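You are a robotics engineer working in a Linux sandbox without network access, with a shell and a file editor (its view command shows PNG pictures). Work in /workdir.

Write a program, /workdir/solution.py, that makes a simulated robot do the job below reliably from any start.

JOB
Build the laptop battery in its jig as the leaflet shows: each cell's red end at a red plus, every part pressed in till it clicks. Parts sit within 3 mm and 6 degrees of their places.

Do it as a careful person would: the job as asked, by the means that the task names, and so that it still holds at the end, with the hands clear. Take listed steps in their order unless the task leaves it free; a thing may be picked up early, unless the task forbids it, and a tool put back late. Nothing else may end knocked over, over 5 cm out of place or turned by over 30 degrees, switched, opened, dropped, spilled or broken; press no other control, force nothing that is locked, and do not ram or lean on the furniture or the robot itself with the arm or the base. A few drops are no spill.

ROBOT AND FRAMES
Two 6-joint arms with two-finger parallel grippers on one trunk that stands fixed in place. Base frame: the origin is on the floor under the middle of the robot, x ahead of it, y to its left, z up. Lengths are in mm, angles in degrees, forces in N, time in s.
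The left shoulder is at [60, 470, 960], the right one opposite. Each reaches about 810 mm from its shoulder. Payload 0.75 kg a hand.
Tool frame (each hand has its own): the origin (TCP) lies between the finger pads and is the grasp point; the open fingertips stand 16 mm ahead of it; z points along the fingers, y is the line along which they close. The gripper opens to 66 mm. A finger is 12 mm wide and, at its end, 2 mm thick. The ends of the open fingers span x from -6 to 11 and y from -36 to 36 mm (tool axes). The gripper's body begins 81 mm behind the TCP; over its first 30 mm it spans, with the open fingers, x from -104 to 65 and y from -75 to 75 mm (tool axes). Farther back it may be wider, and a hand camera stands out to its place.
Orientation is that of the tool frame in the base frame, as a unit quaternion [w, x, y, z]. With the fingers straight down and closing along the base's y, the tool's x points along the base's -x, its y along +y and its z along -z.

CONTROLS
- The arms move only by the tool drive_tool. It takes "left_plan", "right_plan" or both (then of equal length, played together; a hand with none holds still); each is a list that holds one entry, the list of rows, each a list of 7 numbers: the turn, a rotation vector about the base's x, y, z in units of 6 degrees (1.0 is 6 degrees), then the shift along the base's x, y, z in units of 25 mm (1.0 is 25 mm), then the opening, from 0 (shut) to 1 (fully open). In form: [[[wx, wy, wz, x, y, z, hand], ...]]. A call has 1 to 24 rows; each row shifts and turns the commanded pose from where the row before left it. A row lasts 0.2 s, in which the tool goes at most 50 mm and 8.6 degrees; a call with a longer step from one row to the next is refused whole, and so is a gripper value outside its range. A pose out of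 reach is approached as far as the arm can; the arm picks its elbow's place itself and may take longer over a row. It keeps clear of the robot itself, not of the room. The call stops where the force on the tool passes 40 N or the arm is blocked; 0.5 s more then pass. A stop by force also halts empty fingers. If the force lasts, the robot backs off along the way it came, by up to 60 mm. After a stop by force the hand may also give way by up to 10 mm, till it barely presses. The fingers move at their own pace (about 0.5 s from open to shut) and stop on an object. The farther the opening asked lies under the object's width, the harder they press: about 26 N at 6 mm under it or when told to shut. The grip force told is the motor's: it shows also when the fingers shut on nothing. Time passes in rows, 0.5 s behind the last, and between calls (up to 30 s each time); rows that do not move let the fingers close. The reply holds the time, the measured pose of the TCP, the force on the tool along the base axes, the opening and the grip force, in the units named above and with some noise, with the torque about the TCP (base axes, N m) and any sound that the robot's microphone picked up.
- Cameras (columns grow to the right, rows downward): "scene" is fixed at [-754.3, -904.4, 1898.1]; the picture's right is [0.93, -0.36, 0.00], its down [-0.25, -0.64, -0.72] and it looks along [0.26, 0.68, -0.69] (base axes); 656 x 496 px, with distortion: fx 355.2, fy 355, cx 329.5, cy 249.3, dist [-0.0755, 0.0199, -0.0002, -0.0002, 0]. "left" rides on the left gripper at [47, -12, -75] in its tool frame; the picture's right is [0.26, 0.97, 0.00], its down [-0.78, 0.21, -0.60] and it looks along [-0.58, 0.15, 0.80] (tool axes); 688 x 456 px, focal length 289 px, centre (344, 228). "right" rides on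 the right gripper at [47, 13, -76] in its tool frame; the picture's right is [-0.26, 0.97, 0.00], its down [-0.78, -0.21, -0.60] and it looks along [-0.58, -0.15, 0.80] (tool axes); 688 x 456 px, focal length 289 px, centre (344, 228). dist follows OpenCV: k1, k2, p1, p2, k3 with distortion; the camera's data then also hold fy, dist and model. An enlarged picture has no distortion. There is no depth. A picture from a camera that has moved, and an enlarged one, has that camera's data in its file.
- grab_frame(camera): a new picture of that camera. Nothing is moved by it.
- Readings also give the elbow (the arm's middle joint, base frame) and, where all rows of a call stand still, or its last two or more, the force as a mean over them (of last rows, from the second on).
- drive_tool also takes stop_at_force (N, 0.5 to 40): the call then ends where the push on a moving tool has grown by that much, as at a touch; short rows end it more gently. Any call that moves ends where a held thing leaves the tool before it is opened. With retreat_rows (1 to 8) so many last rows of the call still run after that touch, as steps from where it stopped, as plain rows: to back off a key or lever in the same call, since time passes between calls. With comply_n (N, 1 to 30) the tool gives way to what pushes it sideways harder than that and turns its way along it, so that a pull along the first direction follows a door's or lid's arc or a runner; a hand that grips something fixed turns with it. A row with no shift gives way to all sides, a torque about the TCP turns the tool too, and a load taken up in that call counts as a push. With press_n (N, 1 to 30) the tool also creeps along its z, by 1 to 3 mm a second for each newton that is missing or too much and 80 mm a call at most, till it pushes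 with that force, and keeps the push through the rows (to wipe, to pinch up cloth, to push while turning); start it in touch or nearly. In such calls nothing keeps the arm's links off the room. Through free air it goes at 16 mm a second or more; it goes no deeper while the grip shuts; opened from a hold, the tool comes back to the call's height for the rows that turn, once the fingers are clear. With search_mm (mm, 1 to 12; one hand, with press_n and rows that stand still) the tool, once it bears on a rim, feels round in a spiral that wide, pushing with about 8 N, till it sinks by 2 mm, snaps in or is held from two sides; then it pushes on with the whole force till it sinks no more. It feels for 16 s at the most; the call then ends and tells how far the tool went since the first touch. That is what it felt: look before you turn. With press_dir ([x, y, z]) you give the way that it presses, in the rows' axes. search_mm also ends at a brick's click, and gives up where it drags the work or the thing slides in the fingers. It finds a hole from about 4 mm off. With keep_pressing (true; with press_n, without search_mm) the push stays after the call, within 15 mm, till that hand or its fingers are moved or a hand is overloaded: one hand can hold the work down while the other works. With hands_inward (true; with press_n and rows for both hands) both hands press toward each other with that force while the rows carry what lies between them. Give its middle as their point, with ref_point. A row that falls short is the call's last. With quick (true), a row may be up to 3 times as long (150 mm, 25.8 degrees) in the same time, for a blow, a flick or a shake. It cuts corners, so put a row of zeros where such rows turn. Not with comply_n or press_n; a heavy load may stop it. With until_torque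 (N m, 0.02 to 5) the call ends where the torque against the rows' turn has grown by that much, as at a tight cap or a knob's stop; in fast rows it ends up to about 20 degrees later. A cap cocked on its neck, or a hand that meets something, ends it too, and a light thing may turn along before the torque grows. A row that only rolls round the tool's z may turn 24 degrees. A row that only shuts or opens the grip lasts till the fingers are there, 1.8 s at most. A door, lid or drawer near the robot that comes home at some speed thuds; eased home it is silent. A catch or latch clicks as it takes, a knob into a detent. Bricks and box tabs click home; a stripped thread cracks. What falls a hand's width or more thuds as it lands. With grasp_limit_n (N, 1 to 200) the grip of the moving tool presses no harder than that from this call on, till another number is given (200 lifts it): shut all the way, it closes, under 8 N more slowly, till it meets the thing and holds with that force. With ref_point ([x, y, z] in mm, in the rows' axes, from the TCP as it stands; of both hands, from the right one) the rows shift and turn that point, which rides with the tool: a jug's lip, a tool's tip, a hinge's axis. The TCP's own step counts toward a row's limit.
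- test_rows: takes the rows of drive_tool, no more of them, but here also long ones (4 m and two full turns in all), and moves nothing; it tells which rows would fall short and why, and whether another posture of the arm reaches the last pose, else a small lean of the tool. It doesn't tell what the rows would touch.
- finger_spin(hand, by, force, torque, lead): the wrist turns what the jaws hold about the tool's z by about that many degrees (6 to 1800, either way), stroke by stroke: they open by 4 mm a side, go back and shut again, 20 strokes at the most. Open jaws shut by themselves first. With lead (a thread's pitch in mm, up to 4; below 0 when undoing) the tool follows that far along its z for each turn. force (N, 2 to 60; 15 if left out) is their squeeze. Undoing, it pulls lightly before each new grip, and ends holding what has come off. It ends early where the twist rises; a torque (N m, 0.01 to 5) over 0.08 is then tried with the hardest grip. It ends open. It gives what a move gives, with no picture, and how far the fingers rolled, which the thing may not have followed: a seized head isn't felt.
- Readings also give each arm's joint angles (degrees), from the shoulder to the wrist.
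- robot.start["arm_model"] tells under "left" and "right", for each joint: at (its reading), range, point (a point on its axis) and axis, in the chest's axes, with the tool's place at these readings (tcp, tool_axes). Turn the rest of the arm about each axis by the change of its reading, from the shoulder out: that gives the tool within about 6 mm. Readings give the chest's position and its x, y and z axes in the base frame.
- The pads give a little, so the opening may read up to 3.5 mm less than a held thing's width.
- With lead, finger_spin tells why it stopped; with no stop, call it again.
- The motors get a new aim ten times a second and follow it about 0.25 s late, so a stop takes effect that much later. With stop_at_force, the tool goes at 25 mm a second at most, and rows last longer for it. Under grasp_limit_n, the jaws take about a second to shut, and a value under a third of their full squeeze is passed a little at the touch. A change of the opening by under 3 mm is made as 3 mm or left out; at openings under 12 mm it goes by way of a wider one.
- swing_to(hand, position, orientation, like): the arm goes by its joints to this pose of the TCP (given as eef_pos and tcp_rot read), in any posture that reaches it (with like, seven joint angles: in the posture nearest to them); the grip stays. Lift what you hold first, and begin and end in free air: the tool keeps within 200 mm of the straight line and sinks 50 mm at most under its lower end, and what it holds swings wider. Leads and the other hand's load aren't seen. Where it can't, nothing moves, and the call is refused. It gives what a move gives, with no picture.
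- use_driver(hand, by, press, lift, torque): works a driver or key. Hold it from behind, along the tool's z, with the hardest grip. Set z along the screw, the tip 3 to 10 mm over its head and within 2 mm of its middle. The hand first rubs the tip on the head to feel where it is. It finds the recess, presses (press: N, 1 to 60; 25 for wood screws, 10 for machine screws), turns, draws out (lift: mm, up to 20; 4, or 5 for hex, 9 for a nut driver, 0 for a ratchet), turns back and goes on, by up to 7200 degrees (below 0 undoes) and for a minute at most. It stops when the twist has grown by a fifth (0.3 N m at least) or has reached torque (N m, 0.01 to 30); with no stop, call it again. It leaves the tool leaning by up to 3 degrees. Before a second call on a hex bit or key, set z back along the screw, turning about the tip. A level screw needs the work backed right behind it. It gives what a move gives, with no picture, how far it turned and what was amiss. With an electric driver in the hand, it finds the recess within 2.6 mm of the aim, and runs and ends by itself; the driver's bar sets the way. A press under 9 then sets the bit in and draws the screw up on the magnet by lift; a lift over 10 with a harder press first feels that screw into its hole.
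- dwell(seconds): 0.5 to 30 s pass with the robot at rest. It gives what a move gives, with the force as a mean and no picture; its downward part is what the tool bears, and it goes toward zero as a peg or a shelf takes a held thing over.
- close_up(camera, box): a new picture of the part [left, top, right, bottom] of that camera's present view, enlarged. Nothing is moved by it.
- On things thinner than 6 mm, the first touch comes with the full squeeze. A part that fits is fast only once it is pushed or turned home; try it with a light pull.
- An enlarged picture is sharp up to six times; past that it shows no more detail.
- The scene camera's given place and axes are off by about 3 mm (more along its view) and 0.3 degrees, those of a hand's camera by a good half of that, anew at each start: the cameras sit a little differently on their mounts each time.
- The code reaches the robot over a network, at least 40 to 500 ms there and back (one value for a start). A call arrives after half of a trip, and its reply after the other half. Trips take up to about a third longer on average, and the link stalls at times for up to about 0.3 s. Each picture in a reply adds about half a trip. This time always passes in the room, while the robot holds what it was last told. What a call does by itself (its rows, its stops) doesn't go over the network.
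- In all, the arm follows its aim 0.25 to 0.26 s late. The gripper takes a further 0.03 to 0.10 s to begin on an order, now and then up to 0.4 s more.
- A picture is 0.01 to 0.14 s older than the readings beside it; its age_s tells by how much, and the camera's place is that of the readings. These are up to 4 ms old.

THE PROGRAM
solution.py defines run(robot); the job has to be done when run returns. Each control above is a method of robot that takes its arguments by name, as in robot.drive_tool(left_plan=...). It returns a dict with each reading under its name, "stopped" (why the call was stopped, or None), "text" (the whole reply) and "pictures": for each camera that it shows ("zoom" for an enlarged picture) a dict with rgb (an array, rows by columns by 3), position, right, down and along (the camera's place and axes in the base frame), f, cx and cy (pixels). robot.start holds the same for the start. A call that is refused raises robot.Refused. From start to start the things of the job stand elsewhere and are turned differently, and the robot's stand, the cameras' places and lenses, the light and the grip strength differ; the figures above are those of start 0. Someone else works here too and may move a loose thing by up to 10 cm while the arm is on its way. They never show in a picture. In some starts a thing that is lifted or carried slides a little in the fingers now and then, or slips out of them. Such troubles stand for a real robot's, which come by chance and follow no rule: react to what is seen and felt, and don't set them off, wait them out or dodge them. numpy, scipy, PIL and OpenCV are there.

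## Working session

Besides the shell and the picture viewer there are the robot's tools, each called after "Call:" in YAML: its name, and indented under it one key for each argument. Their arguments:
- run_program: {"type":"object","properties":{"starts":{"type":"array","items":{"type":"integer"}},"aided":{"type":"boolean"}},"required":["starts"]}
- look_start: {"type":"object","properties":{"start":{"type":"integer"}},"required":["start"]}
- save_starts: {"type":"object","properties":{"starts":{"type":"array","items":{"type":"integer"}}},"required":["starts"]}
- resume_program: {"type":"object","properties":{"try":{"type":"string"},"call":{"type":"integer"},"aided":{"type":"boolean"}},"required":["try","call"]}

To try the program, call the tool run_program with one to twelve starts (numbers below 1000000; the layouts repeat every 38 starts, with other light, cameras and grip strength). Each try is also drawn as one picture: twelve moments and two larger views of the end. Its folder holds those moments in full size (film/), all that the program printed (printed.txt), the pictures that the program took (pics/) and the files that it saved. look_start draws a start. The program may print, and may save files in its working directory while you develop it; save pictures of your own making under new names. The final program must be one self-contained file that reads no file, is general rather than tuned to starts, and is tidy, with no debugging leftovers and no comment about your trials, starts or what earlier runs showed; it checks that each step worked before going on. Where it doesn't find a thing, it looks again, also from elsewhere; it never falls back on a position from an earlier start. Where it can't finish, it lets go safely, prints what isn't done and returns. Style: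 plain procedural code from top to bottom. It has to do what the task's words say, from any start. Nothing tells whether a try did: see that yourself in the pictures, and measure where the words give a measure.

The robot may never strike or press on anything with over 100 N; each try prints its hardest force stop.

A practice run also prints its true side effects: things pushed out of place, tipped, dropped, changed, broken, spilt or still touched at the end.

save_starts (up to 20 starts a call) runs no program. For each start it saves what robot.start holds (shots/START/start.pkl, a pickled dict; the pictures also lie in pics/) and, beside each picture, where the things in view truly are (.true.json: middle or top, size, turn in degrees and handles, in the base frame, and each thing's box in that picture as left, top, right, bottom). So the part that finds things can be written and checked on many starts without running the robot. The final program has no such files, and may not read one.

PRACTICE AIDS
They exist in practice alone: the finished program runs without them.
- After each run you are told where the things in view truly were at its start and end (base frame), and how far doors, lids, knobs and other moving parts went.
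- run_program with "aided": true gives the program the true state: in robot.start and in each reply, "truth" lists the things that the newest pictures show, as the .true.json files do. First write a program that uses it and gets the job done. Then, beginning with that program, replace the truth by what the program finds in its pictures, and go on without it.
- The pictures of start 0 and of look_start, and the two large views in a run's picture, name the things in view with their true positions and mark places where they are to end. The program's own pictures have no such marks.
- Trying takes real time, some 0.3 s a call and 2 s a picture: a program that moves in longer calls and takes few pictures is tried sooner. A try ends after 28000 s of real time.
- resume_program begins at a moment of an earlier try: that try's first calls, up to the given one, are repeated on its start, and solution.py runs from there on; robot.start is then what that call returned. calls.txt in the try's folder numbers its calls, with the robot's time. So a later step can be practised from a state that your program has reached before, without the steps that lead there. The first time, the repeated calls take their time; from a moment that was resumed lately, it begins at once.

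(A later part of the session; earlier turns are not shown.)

View /tmp/m.png

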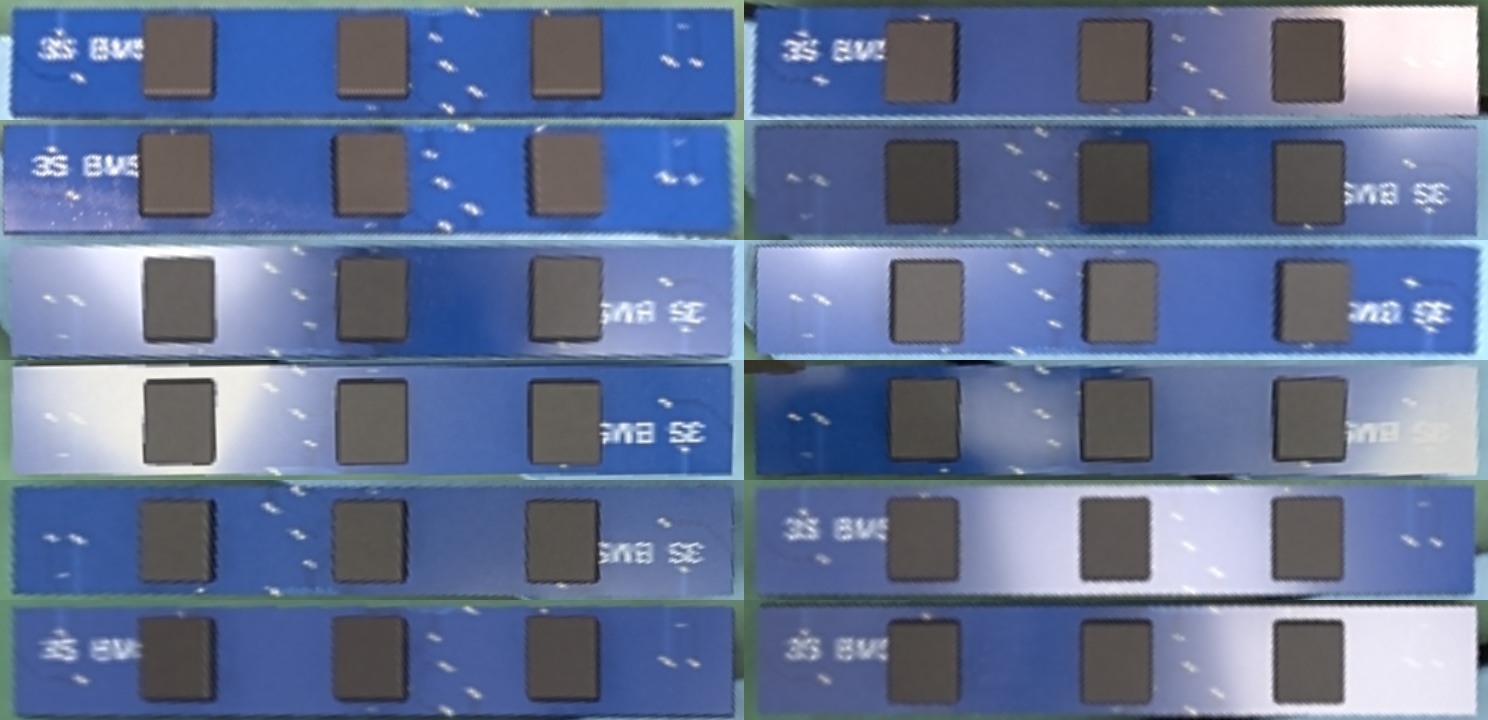

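```bash
cd /workdir && cat runs/020*/printed.txt | head -20; awk '/=========/{n++} n==1' runs/020*/trace.txt | grep -v settle | cut -c1-190 | head -70
```

```text
========= controller [22.  0. 12.] cpu 4.091858587
37        look r [ 54.  21. 111.  16.  34.  77.] share 0.87 seen 1113 sur 0.6 [ 0.02 -0.01 -0.06  0.27 -0.3   0.16]
40        look r [36. 37. 93. 39. 61. 30.] share 0.82 seen 1369 sur 0.6 [ 0.06 -0.06 -0.01  0.05 -0.03  0.33]
40    seen controller share 0.98 seen 372 sur 0.0 paint 0.93 [  5.66  88.98  -5.84 -68.11 -92.9    2.76] true [-68, -93, 2] 83.0/90
evidence 2.2197611
40 PLAN controller [-68.11 -92.9    2.76] 4.7 r w18 tip[2, -24, 0] a[1.0, 0.0, 0.0] | l w5 tip[0, 32, 1] a[0.0, -0.0, -1.0] @[106, -22, 65]
44        look r [ 60.  31.  98.  -3.  49. -25.] share 0.86 seen 1186 sur 1.8 [-0.09 -0.03 -0.03  0.41  0.06 -0.1 ]
44    pick share 0.98 seen 604 sur 0.0 paint 0.95 last share 0.98 seen 234 sur 0.0 paint 0.92 [-68.13 -92.93   2.73] true [-68, -93, 2] 83.0/90
51        look r [ 59.  32.  97.  -3.  48. -26.] share 0.83 seen 1055 sur 1.7 [-0.02  0.01 -0.03  0.11 -0.2  -0.08]
51    held first_grasp share 0.99 seen 295 sur 0.9 paint 0.89 w 16.9 d [-0.13 -0.03  1.08] [-0.37 -0.57  0.3 ] at [-63.94 -91.39  31.86] true [-64, -91, 32] 82.0/90
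51 PLAN controller [-63.94 -91.39  31.86] 4.0 r w18 tip[2, -25, 0] a[1.0, -0.0, 0.0] | l w5 tip[0, 32, 1] a[0.0, -0.0, -1.0] @[109, -25, 65]
54        look r [  60.   45.   90. -103.   39.    4.] share 0.81 seen 244 sur 0.3 [-0.02  0.06  0.01 -0.27 -0.07 -0.08]
54    held first_grasp share 0.96 seen 356 sur 1.1 paint 0.80 w 16.9 d [ 0.15 -0.06  0.9 ] [-0.37 -0.56  0.44] at [108.16 -24.9   63.87] true [108, -25, 64] 120.0/41
59        look l [ -30.   49.   63.  -48.   68. -124.] share 0.76 seen 965 sur 1.2 [ 0.13 -0.03  0.02 -0.1   0.19 -0.25]
59    offer share 0.59 seen 126 sur 2.6 paint 0.59 [-0.3   1.94  0.63 -0.97 -0.15 -0.74] [107.11 -25.5   63.82] true [108, -25, 64] 120.0/41
61        look l [ -31.   52.   62.  -50.   67. -125.] share 0.79 seen 956 sur 0.6 [ 0.04 -0.01 -0.03 -0.13  0.12 -0.05]
61    offer share 0.68 seen 151 sur 0.5 paint 0.37 [-0.28  0.9  -0.08 -0.38 -0.23 -0.35] [107.75 -25.19  63.9 ] true [108, -25, 64] 120.0/41
73        look l [ -33.   55.   60.  -49.   64. -126.] share 0.77 seen 666 sur 0.3 [-0.04 -0.02  0.02  0.01 -0.02 -0.07]
73    held first_grasp share 0.79 seen 121 sur 0.3 paint 0.45 w 4.0 d [-0.55  0.6  -0.1 ] [ 0.39  0.07 -0.47] at [108.93 -24.72  64.11] true [109, -25, 64] 121.0/41
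73 PLAN controller [108.93 -24.72  64.11] 0.5 l w5 tip[0, 31, 1] a[0.0, 0.0, -1.0]
75        look l [ -50.   45.   70.   -3.   65. -141.] share 0.87 seen 594 sur 0.6 [ 0.02 -0.07 -0.01  0.16 -0.02  0.13]
75    held first_grasp share 0.80 seen 125 sur 1.8 paint 0.36 w 4.0 d [-1.93 -0.85  0.34] [0.04 0.65 0.32] at [18.77  1.84 35.87] true [20, 1, 36] 89.0/0
75    shell share 0.86 seen 555 sur 0.1 [ 0.    0.    0.02 -0.   -0.01  0.02]
81      lower 5.5 [-0.14 -0.26  0.03 -0.75 -0.38  6.15] F [0.3 0.3 4. ]
82      lower 2.0 [-0.31 -0.37 -0.05 -0.74 -0.91  3.68] F [ 1.4 -0.5  3.1]
83      lower -1.5 [-0.29 -0.43 -0.06 -0.34 -0.64  2.48] F [-0.9  0.5  6.8]
84      push 5.0 tip [22.25 30.18 15.27] F [-1.   2.5  9.3]
85      push 9.5 tip [22.28 30.12 15.18] F [ 1.3 -0.7 12.5]
86      push 14.0 tip [22.37 30.12 15.18] F [ 1.   0.5 14.7]
87      push 18.5 tip [22.41 30.12 15.04] F [-0.7  2.2 19.5]
93        look l [-52.  51.  58.  -4.  71. -53.] share 0.81 seen 1629 sur 1.2 [-0.    0.05  0.08 -0.3  -0.08 -0.02]
96      touch [22.   -0.   21.02] tip [21.31  0.97 24.86] F [-5.7  8.1  6.7]
97      push 5.0 tip [22.57  0.78 24.89] F [-5.6  7.1  9.7]
98      push 9.5 tip [22.67  0.82 24.77] F [-5.5  8.6 13. ]
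99      push 14.0 tip [22.76  0.74 24.77] F [-5.5  8.1 17.3]
100      push 18.5 tip [22.67  0.58 24.8 ] F [-3.3  4.2 19.4]
101      push 23.0 tip [22.35  0.47 24.66] F [-5.9  9.2 21.6]
102      push 27.5 tip [22.09  0.52 24.66] F [-3.   4.1 24. ]
103      push 32.0 tip [22.56  0.48 24.58] F [-3.1  3.9 28.9]
press False
106        look l [-52.  51.  56.  -4.  72. -53.] share 0.83 seen 1662 sur 18.8 [ 0.   -0.    0.04  0.54 -0.18  0.03]
108        look l [-34.  53.  56. -40.  80. -45.] share 0.86 seen 1530 sur 1.4 [-0.01  0.05 -0.03 -0.03 -0.48  0.11]
108    seen controller share 0.70 seen 365 sur 3.6 paint 0.70 [ 0.21 -0.06  1.36 22.62 -1.93 13.76] true [22, -2, 16] 90.0/4
```

```bash
cd /workdir && awk '/=========/{n++} n==5||n==11' runs/020*/trace.txt | grep -v ' look ' | cut -c1-190 | head -90; cat t18.py
```

```text
========= cell [  6.5 -71.   12. ] cpu 34.537255651
294    seen cell share 0.97 seen 186 sur 0.0 paint 0.83 [ -1.51  -0.43  32.77 -98.77 144.15   8.77] true [-99, 144, 9] -58.0/179
evidence inf
294 PLAN cell [-98.77 144.15   8.77] 2.1 l w18 tip[0, 0, -1] a[-0.2, -0.3, -0.9]
298    pick share 0.88 seen 303 sur 0.5 paint 0.88 last share 0.85 seen 117 sur 1.1 paint 0.82 [-98.67 144.24   9.22] true [-99, 144, 9] -58.0/179
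301        settle [ 0.34  0.16  0.19 -0.94  0.11 -1.31]
303        settle [-0.29  0.21  0.05  0.26  0.65  0.59]
307    held first_grasp share 0.95 seen 125 sur 2.5 paint 0.82 w 16.9 d [0.14 0.03 0.52] [-1.2   0.06  0.67] at [-97.5  142.92  37.03] true [-98, 143, 37] -58.0/179
307 PLAN cell [-97.5  142.92  37.03] 1.3 l w18 tip[0, 1, 0] a[-0.2, -0.3, -0.9]
310    held first_grasp share 0.90 seen 121 sur 1.4 paint 0.79 w 16.9 d [0.09 0.36 0.31] [-1.   -0.07  0.4 ] at [  5.56 -70.84  45.92] true [5, -71, 46] -89.0/164
310    shell share 0.78 seen 354 sur 0.1 [-0.    0.   -0.1   0.05 -0.07  0.01]
313        settle [-0.09 -0.02  0.17  0.23  0.1   1.24]
315        settle [-0.12 -0.23 -0.05  0.13  0.35  0.1 ]
316      lower 13.0 [ 0.27  0.06 -0.44 -1.76  0.83 11.45] F [-1.7  2.3  2. ]
317      lower 8.0 [ 0.31  0.06 -0.47 -1.91  0.67  6.67] F [-1.6  3.4  1.8]
318      lower 3.0 [ 0.08 -0.05 -0.48 -1.19 -0.09  3.  ] F [-2.7  4.2  3.9]
325        settle [-0.15 -0.16  0.21  0.87 -0.13  2.16]
327        settle [-0.16 -0.11 -0.05 -0.12  0.08  0.14]
328      touch [  4.1  -71.08  20.71] tip [  2.35 -75.33  21.76] F [-3.2  6.2  4.2]
329      push 5.0 tip [  2.26 -75.75  21.36] F [-4.8 10.   8.9]
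330      push 9.5 tip [  2.33 -76.14  21.1 ] F [ 4.4 -5.9 12.7]
331      push 14.0 tip [  0.43 -76.26  20.74] F [ 3.2 -5.4 15.9]
332      push 18.5 tip [ -3.18 -74.4   12.9 ] F [-3.   3.9 12.5]
333      push 23.0 tip [ -3.1  -74.47  12.91] F [ 3.1 -5.2 16.9]
334      push 27.5 tip [ -3.13 -74.47  12.83] F [-1.6  0.6 19. ]
335      push 32.0 tip [ -3.05 -74.45  12.82] F [-1.4  1.9 20.2]
press False
340    seen cell share 0.91 seen 176 sur 1.0 paint 0.84 [ -1.04 -15.    -0.08   7.11 -70.1   12.57] true [7, -71, 12] -90.0/176
========= lid [ 0.   0.  18.5] cpu 87.018433936
576    seen lid share 0.98 seen 593 sur 0.0 paint 0.94 [ -0.35   0.06 169.84 124.07  14.24   6.64] true [124, 14, 7] -100.0/0
evidence -4.036324
576 PLAN lid [124.07  14.24   6.64] 0.4 l w56 tip[0, 29, -3] a[0.0, -0.3, -1.0]
580    pick share 0.99 seen 782 sur 0.0 paint 0.93 last share 1.00 seen 218 sur 0.2 paint 0.76 [124.06  14.3    6.63] true [124, 14, 7] -100.0/0
583        settle [-0.04 -0.2  -0.19  0.54  0.04  1.86]
585        settle [ 0.11  0.07  0.25  0.43 -0.01 -0.55]
589    held first_grasp share 0.99 seen 240 sur 0.3 paint 0.74 w 55.4 d [-0.04  0.52  0.28] [ 0.47  0.22 -0.43] at [124.01  14.69  36.45] true [124, 14, 36] -101.0/1
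589 PLAN lid [124.01  14.69  36.45] 0.0 l w56 tip[0, 29, -3] a[0.0, -0.3, -1.0]
592    held first_grasp share 0.99 seen 240 sur 0.3 paint 0.69 w 55.4 d [-0.06  0.5   0.27] [ 0.48  0.22 -0.43] at [-0.96  0.35 42.63] true [-1, 0, 42] -90.0/1
592    shell share 1.00 seen 29 sur 0.2 [-0.    0.   -0.   -0.26 -0.14 -0.  ]
595        settle [-0.32 -0.29  0.29  1.8  -0.07  2.3 ]
597        settle [-0.04  0.24 -0.17  0.17  0.01  0.57]
599        settle [ 0.03  0.02  0.06  0.14  0.73 -0.24]
601        settle [ 0.    0.03  0.12 -0.19 -0.3  -0.81]
602      lower 6.2 [-0.33 -0.27 -0.01  0.57 -1.08 10.92] F [-0.3  1.3 11.1]
603      lower 2.3 [-0.41 -0.39 -0.04  0.87 -1.32 10.77] F [-1.8  5.  15.3]
604      lower -1.5 [-0.53 -0.45 -0.25  1.   -1.56 10.63] F [-3.8  8.3 20.1]
606    held first_grasp share 0.99 seen 238 sur 1.4 paint 0.63 w 55.4 d [0.48 2.37 0.14] [ 0.77  0.04 -1.68] at [-1.23  0.28 30.91] true [-1, 0, 30] -90.0/1
606    shell share 0.80 seen 15 sur 0.1 [ 0.    0.   -0.02 -0.06 -0.2  -0.  ]
609        settle [-0.18 -0.26  0.11  0.53 -0.02  1.29]
611        settle [-0.07 -0.15  0.13  1.11  0.34  0.85]
613        settle [ 0.07  0.28 -0.1  -0.73 -0.04 -0.93]
615        settle [ 0.09  0.18 -0.12 -0.67  0.41 -0.9 ]
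616      lower 6.2 [-0.06  0.19 -0.46 -2.35 -1.04  8.53] F [-0.2  2.2  7.3]
617      lower 2.3 [-0.12  0.1  -0.58 -2.33 -1.36  8.39] F [-1.8  3.4 12.4]
618      lower -1.5 [-0.16  0.08 -0.59 -2.16 -1.37  8.22] F [-3.8  6.3 16.9]
620    held first_grasp share 0.99 seen 237 sur 1.8 paint 0.65 w 55.4 d [0.45 3.24 0.14] [ 0.81  0.08 -2.06] at [ 0.85  0.67 31.77] true [1, 0, 31] -90.0/0
620    shell share 0.89 seen 28 sur 0.1 [ 0.    0.   -0.04 -0.06 -0.21 -0.  ]
623        settle [-0.07  0.05 -0.07  0.61  0.16  1.11]
625        settle [ 0.12 -0.15  0.27 -0.8  -0.02 -1.03]
627        settle [-0.13 -0.03  0.04  0.47  0.5  -0.17]
629        settle [ 0.21  0.21 -0.06 -0.2   0.25  0.06]
630      lower 6.2 [-0.15  0.07 -0.31 -0.15 -0.39  9.68] F [-3.7  3.   7.9]
631      lower 2.3 [-0.35 -0.08 -0.37 -0.18 -1.74  9.04] F [-5.1  5.5 12.5]
632      lower -1.5 [-0.43 -0.14 -0.41 -0.09 -2.06  9.  ] F [-4.2  6.7 15.9]
634    held first_grasp share 0.99 seen 237 sur 2.1 paint 0.65 w 55.4 d [0.51 3.33 0.13] [ 0.85  0.04 -2.18] at [-0.47 -0.14 32.6 ] true [0, -1, 32] -90.0/1
634    shell share 0.95 seen 21 sur 0.1 [ 0.    0.   -0.03 -0.01 -0.21 -0.  ]
637        settle [0.01 0.   0.19 0.04 0.37 0.05]
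639        settle [-0.08 -0.05 -0.18 -0.01  0.27 -0.07]
641        settle [-0.07  0.21 -0.06  0.12  0.38 -0.  ]
643        settle [ 0.05  0.21 -0.09  0.31 -0.01  0.01]
644      lower 6.2 [-0.1  -0.18 -0.34 -1.07 -2.17  8.84] F [-0.3  2.7 10.4]
645      lower 2.3 [-0.06 -0.22 -0.31 -0.95 -2.16  8.84] F [-1.2  3.6 11.9]
646      lower -1.5 [-0.1  -0.26 -0.3  -0.76 -2.27  8.76] F [-3.2  6.8 17. ]
648    held first_grasp share 0.99 seen 237 sur 2.3 paint 0.65 w 55.4 d [0.5  3.37 0.14] [ 0.88  0.05 -2.26] at [ 0.16  1.33 31.53] true [0, 1, 31] -90.0/1
648    shell share 0.96 seen 27 sur 0.1 [ 0.    0.   -0.04  0.05 -0.2  -0.  ]
651        settle [-0.02  0.1  -0.11 -0.14  0.44 -0.12]
653        settle [-0.07 -0.18  0.17  0.15  0.15 -0.07]
655        settle [ 0.18  0.    0.2  -0.39 -0.03 -0.09]
657        settle [-0.13  0.12 -0.    0.62  0.07 -0.4 ]
658      lower 6.2 [-0.41  0.06 -0.1   0.49 -2.42  9.73] F [-0.4  0.6  6.9]
659      lower 2.3 [-0.38 -0.06 -0.22  0.43 -2.6   9.44] F [-5.1  7.4 12.7]
660      lower -1.5 [-0.39 -0.06 -0.27  0.49 -2.58  9.35] F [-3.4  6.3 16.2]
662    held first_grasp share 0.98 seen 237 sur 2.4 paint 0.65 w 55.4 d [0.52 3.37 0.12] [ 0.89  0.02 -2.29] at [-1.59  1.17 29.7 ] true [-2, 0, 29] -90.0/1
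662    shell share 0.79 seen 28 sur 0.5 [ 0.   -0.   -0.03  0.41 -0.28  0.  ]
665        settle [ 0.09 -0.1   0.05 -0.07  0.28 -0.19]
666      lower 6.2 [-0.08  0.07 -0.07 -1.94  0.02  8.61] F [-1.9  2.6  6.3]
667      lower 2.3 [-0.22 -0.03 -0.21 -1.85 -0.51  8.5 ] F [-4.9  6.2 10.9]
668      lower -1.5 [-0.4  -0.12 -0.25 -1.71 -1.45  8.22] F [-5.7  7.7 13.6]
FAILED
from lib import *
import lib,lay
NAME={'cell':'battery cell','plate':'contact plate','controller':'controller board','connector':'battery connector','lid':'battery lid'}
def world(s,J=None):
    st=pickle.load(open(f'shots/{s}/start.pkl','rb')); L=lay.layout(s); O=np.array([t for t in L if t['name']=='battery shell'][0]['centre'])-[9,0,10]
    A=[new_arm(st,h) for h in('left','right')]; A[0]['other'],A[1]['other']=A[1],A[0]; parts=[]
    for a in A: a['parts']=parts; a['base']=frame(p=-(O if J is None else np.r_[J,748]))
    for k,n in NAME.items():
        for t in L:
            if t['name']!=n: continue
            P=np.array(t['centre'])-O; R=euler('Z',t['yaw']+90)
            if k=='plate': R=euler('Z',90)
            if k=='controller': R=R@euler('Y',90); P[2]=ground_level(P)+2.5 if t['tilt']==90 else P[2]+1
            if k=='connector': R=R@euler('Y',180 if t['tilt']==180 else 90); P[2]=ground_level(P)+(8.5 if t['tilt']==180 else 5.5)
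            if k=='lid': P[2]=6.5
            parts.append({'kind':k,'T':frame(R,P),'seated':False})
    return A,parts
def tr(tag,*a):
    global last
    if tag=='plan': last=a[1][0]
lib.trace=tr
def desc(l):
    G=l['grasp']; return '%s w%.0f tip%s a%s'%(l['arm']['hand'][0],l['width'],np.round(apply(G,TIPS)).astype(int).tolist(),np.round(G[:3,2],1).tolist())+(' @%s'%np.round(l['meeting'][:3,3]).astype(int).tolist() if 'meeting' in l else '')
if __name__=='__main__':
  print({k:len(grasps_of(k)[0]) for k in KINDS},len(HAND))
  for s in map(int,sys.argv[1:]):
    A,parts=world(s); print('start',s)
    for k,seat in STEPS:
        c=[p for p in parts if p['kind']==k and not p['seated']]
        if not c: continue
        p=c[0]; t0=time.time(); r=plan(A,p,seat)
        print(' %-10s %.1f %.1fs'%(k,last,time.time()-t0),' | '.join(map(desc,r)))
        p['T']=seat; p['seated']=True
```

```bash
cd /workdir && (python t18.py 0 1 2 3 4 5 6 7 8 9 > /tmp/a.txt & python t18.py 10 11 12 13 14 15 16 17 18 19 > /tmp/b.txt; wait); cat /tmp/a.txt /tmp/b.txt | grep -E "start|lid|inf" | cut -c1-200; cat /tmp/a.txt /tmp/b.txt | grep -E "^ " | awk '{n=gsub(/\|/,"|"); c[$1" "n]++} END{for(k in c) print k,c[k]}' | sort
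```

```text
Still running in the background as job /tmp/bash_jobs.1000/2c7b93802a3d (pid 4794).
```

```bash
cd /workdir; cat /tmp/bash_jobs.1000/2c7b93802a3d/rc /tmp/bash_jobs.1000/2c7b93802a3d/stdout; ps aux | grep t18 | head; wc /tmp/a.txt /tmp/b.txt; env | grep -i thread
```

```text
0
{'cell': 746, 'plate': 1908, 'controller': 3952, 'connector': 2632, 'lid': 1008} 516
start 0
 lid        0.9 1.4s r w56 tip[0, -30, 1] a[0.0, 0.5, -0.9]
start 1
 lid        1.5 1.9s l w56 tip[0, -45, 1] a[0.0, 0.3, -1.0]
start 2
 lid        0.8 2.3s r w56 tip[0, -30, -1] a[0.0, 0.3, -1.0]
start 3
 lid        inf 1.9s 
start 4
 lid        0.5 2.0s r w56 tip[0, 30, -1] a[0.0, -0.3, -1.0]
start 5
 lid        0.4 2.1s r w56 tip[0, -29, -3] a[0.0, 0.3, -1.0]
start 6
 lid        inf 1.8s 
start 7
 lid        0.4 2.4s l w56 tip[0, 30, -1] a[0.0, -0.3, -1.0]
start 8
 lid        9.2 6.8s r w56 tip[0, 30, -1] a[0.0, -0.5, -0.9] | l w56 tip[0, 0, 1] a[0.0, 0.0, 1.0] @[-88, -112, 65] | r w56 tip[0, -29, -3] a[0.0, 0.3, -1.0] @[-88, 68, 135]
start 9
 lid        2.3 2.1s r w56 tip[0, 30, 1] a[0.0, -0.0, -1.0]
{'cell': 746, 'plate': 1908, 'controller': 3952, 'connector': 2632, 'lid': 1008} 516
start 10
 lid        inf 1.6s 
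start 11
 lid        1.8 1.9s l w56 tip[0, 30, -1] a[0.0, 0.3, -1.0]
start 12
 lid        1.0 2.1s r w56 tip[0, 15, 1] a[0.0, -0.0, -1.0]
start 13
 lid        8.3 6.7s l w56 tip[0, -14, -3] a[0.0, 0.3, -1.0] | r w56 tip[0, 12, 3] a[0.0, -0.7, 0.7] @[-88, -62, 95] | l w56 tip[0, -30, 1] a[0.0, -0.5, -0.9] @[-88, -62, 65]
start 14
 lid        0.3 2.7s r w56 tip[0, -30, -1] a[0.0, -0.0, -1.0]
start 15
 lid        0.9 2.0s r w56 tip[0, 0, 1] a[0.0, -0.0, -1.0]
start 16
 lid        0.3 2.6s l w56 tip[0, -30, -1] a[0.0, -0.0, -1.0]
start 17
 lid        2.6 2.0s l w56 tip[0, -30, 1] a[0.0, -0.0, -1.0]
start 18
 lid        inf 1.5s 
start 19
 lid        2.9 1.0s r w56 tip[0, -61, 1] a[0.0, 0.7, -0.7]
cell 0 120
connector 0 1
connector 1 16
connector 2 3
controller 1 19
lid 0 18
lid 2 2
plate 0 36
plate 1 3
agent     4939  0.0  0.0   4320  2628 ?        S    07:42   0:00 grep t18
  121  1549  8176 /tmp/a.txt
  119  1455  7720 /tmp/b.txt
  240  3004 15896 total
```

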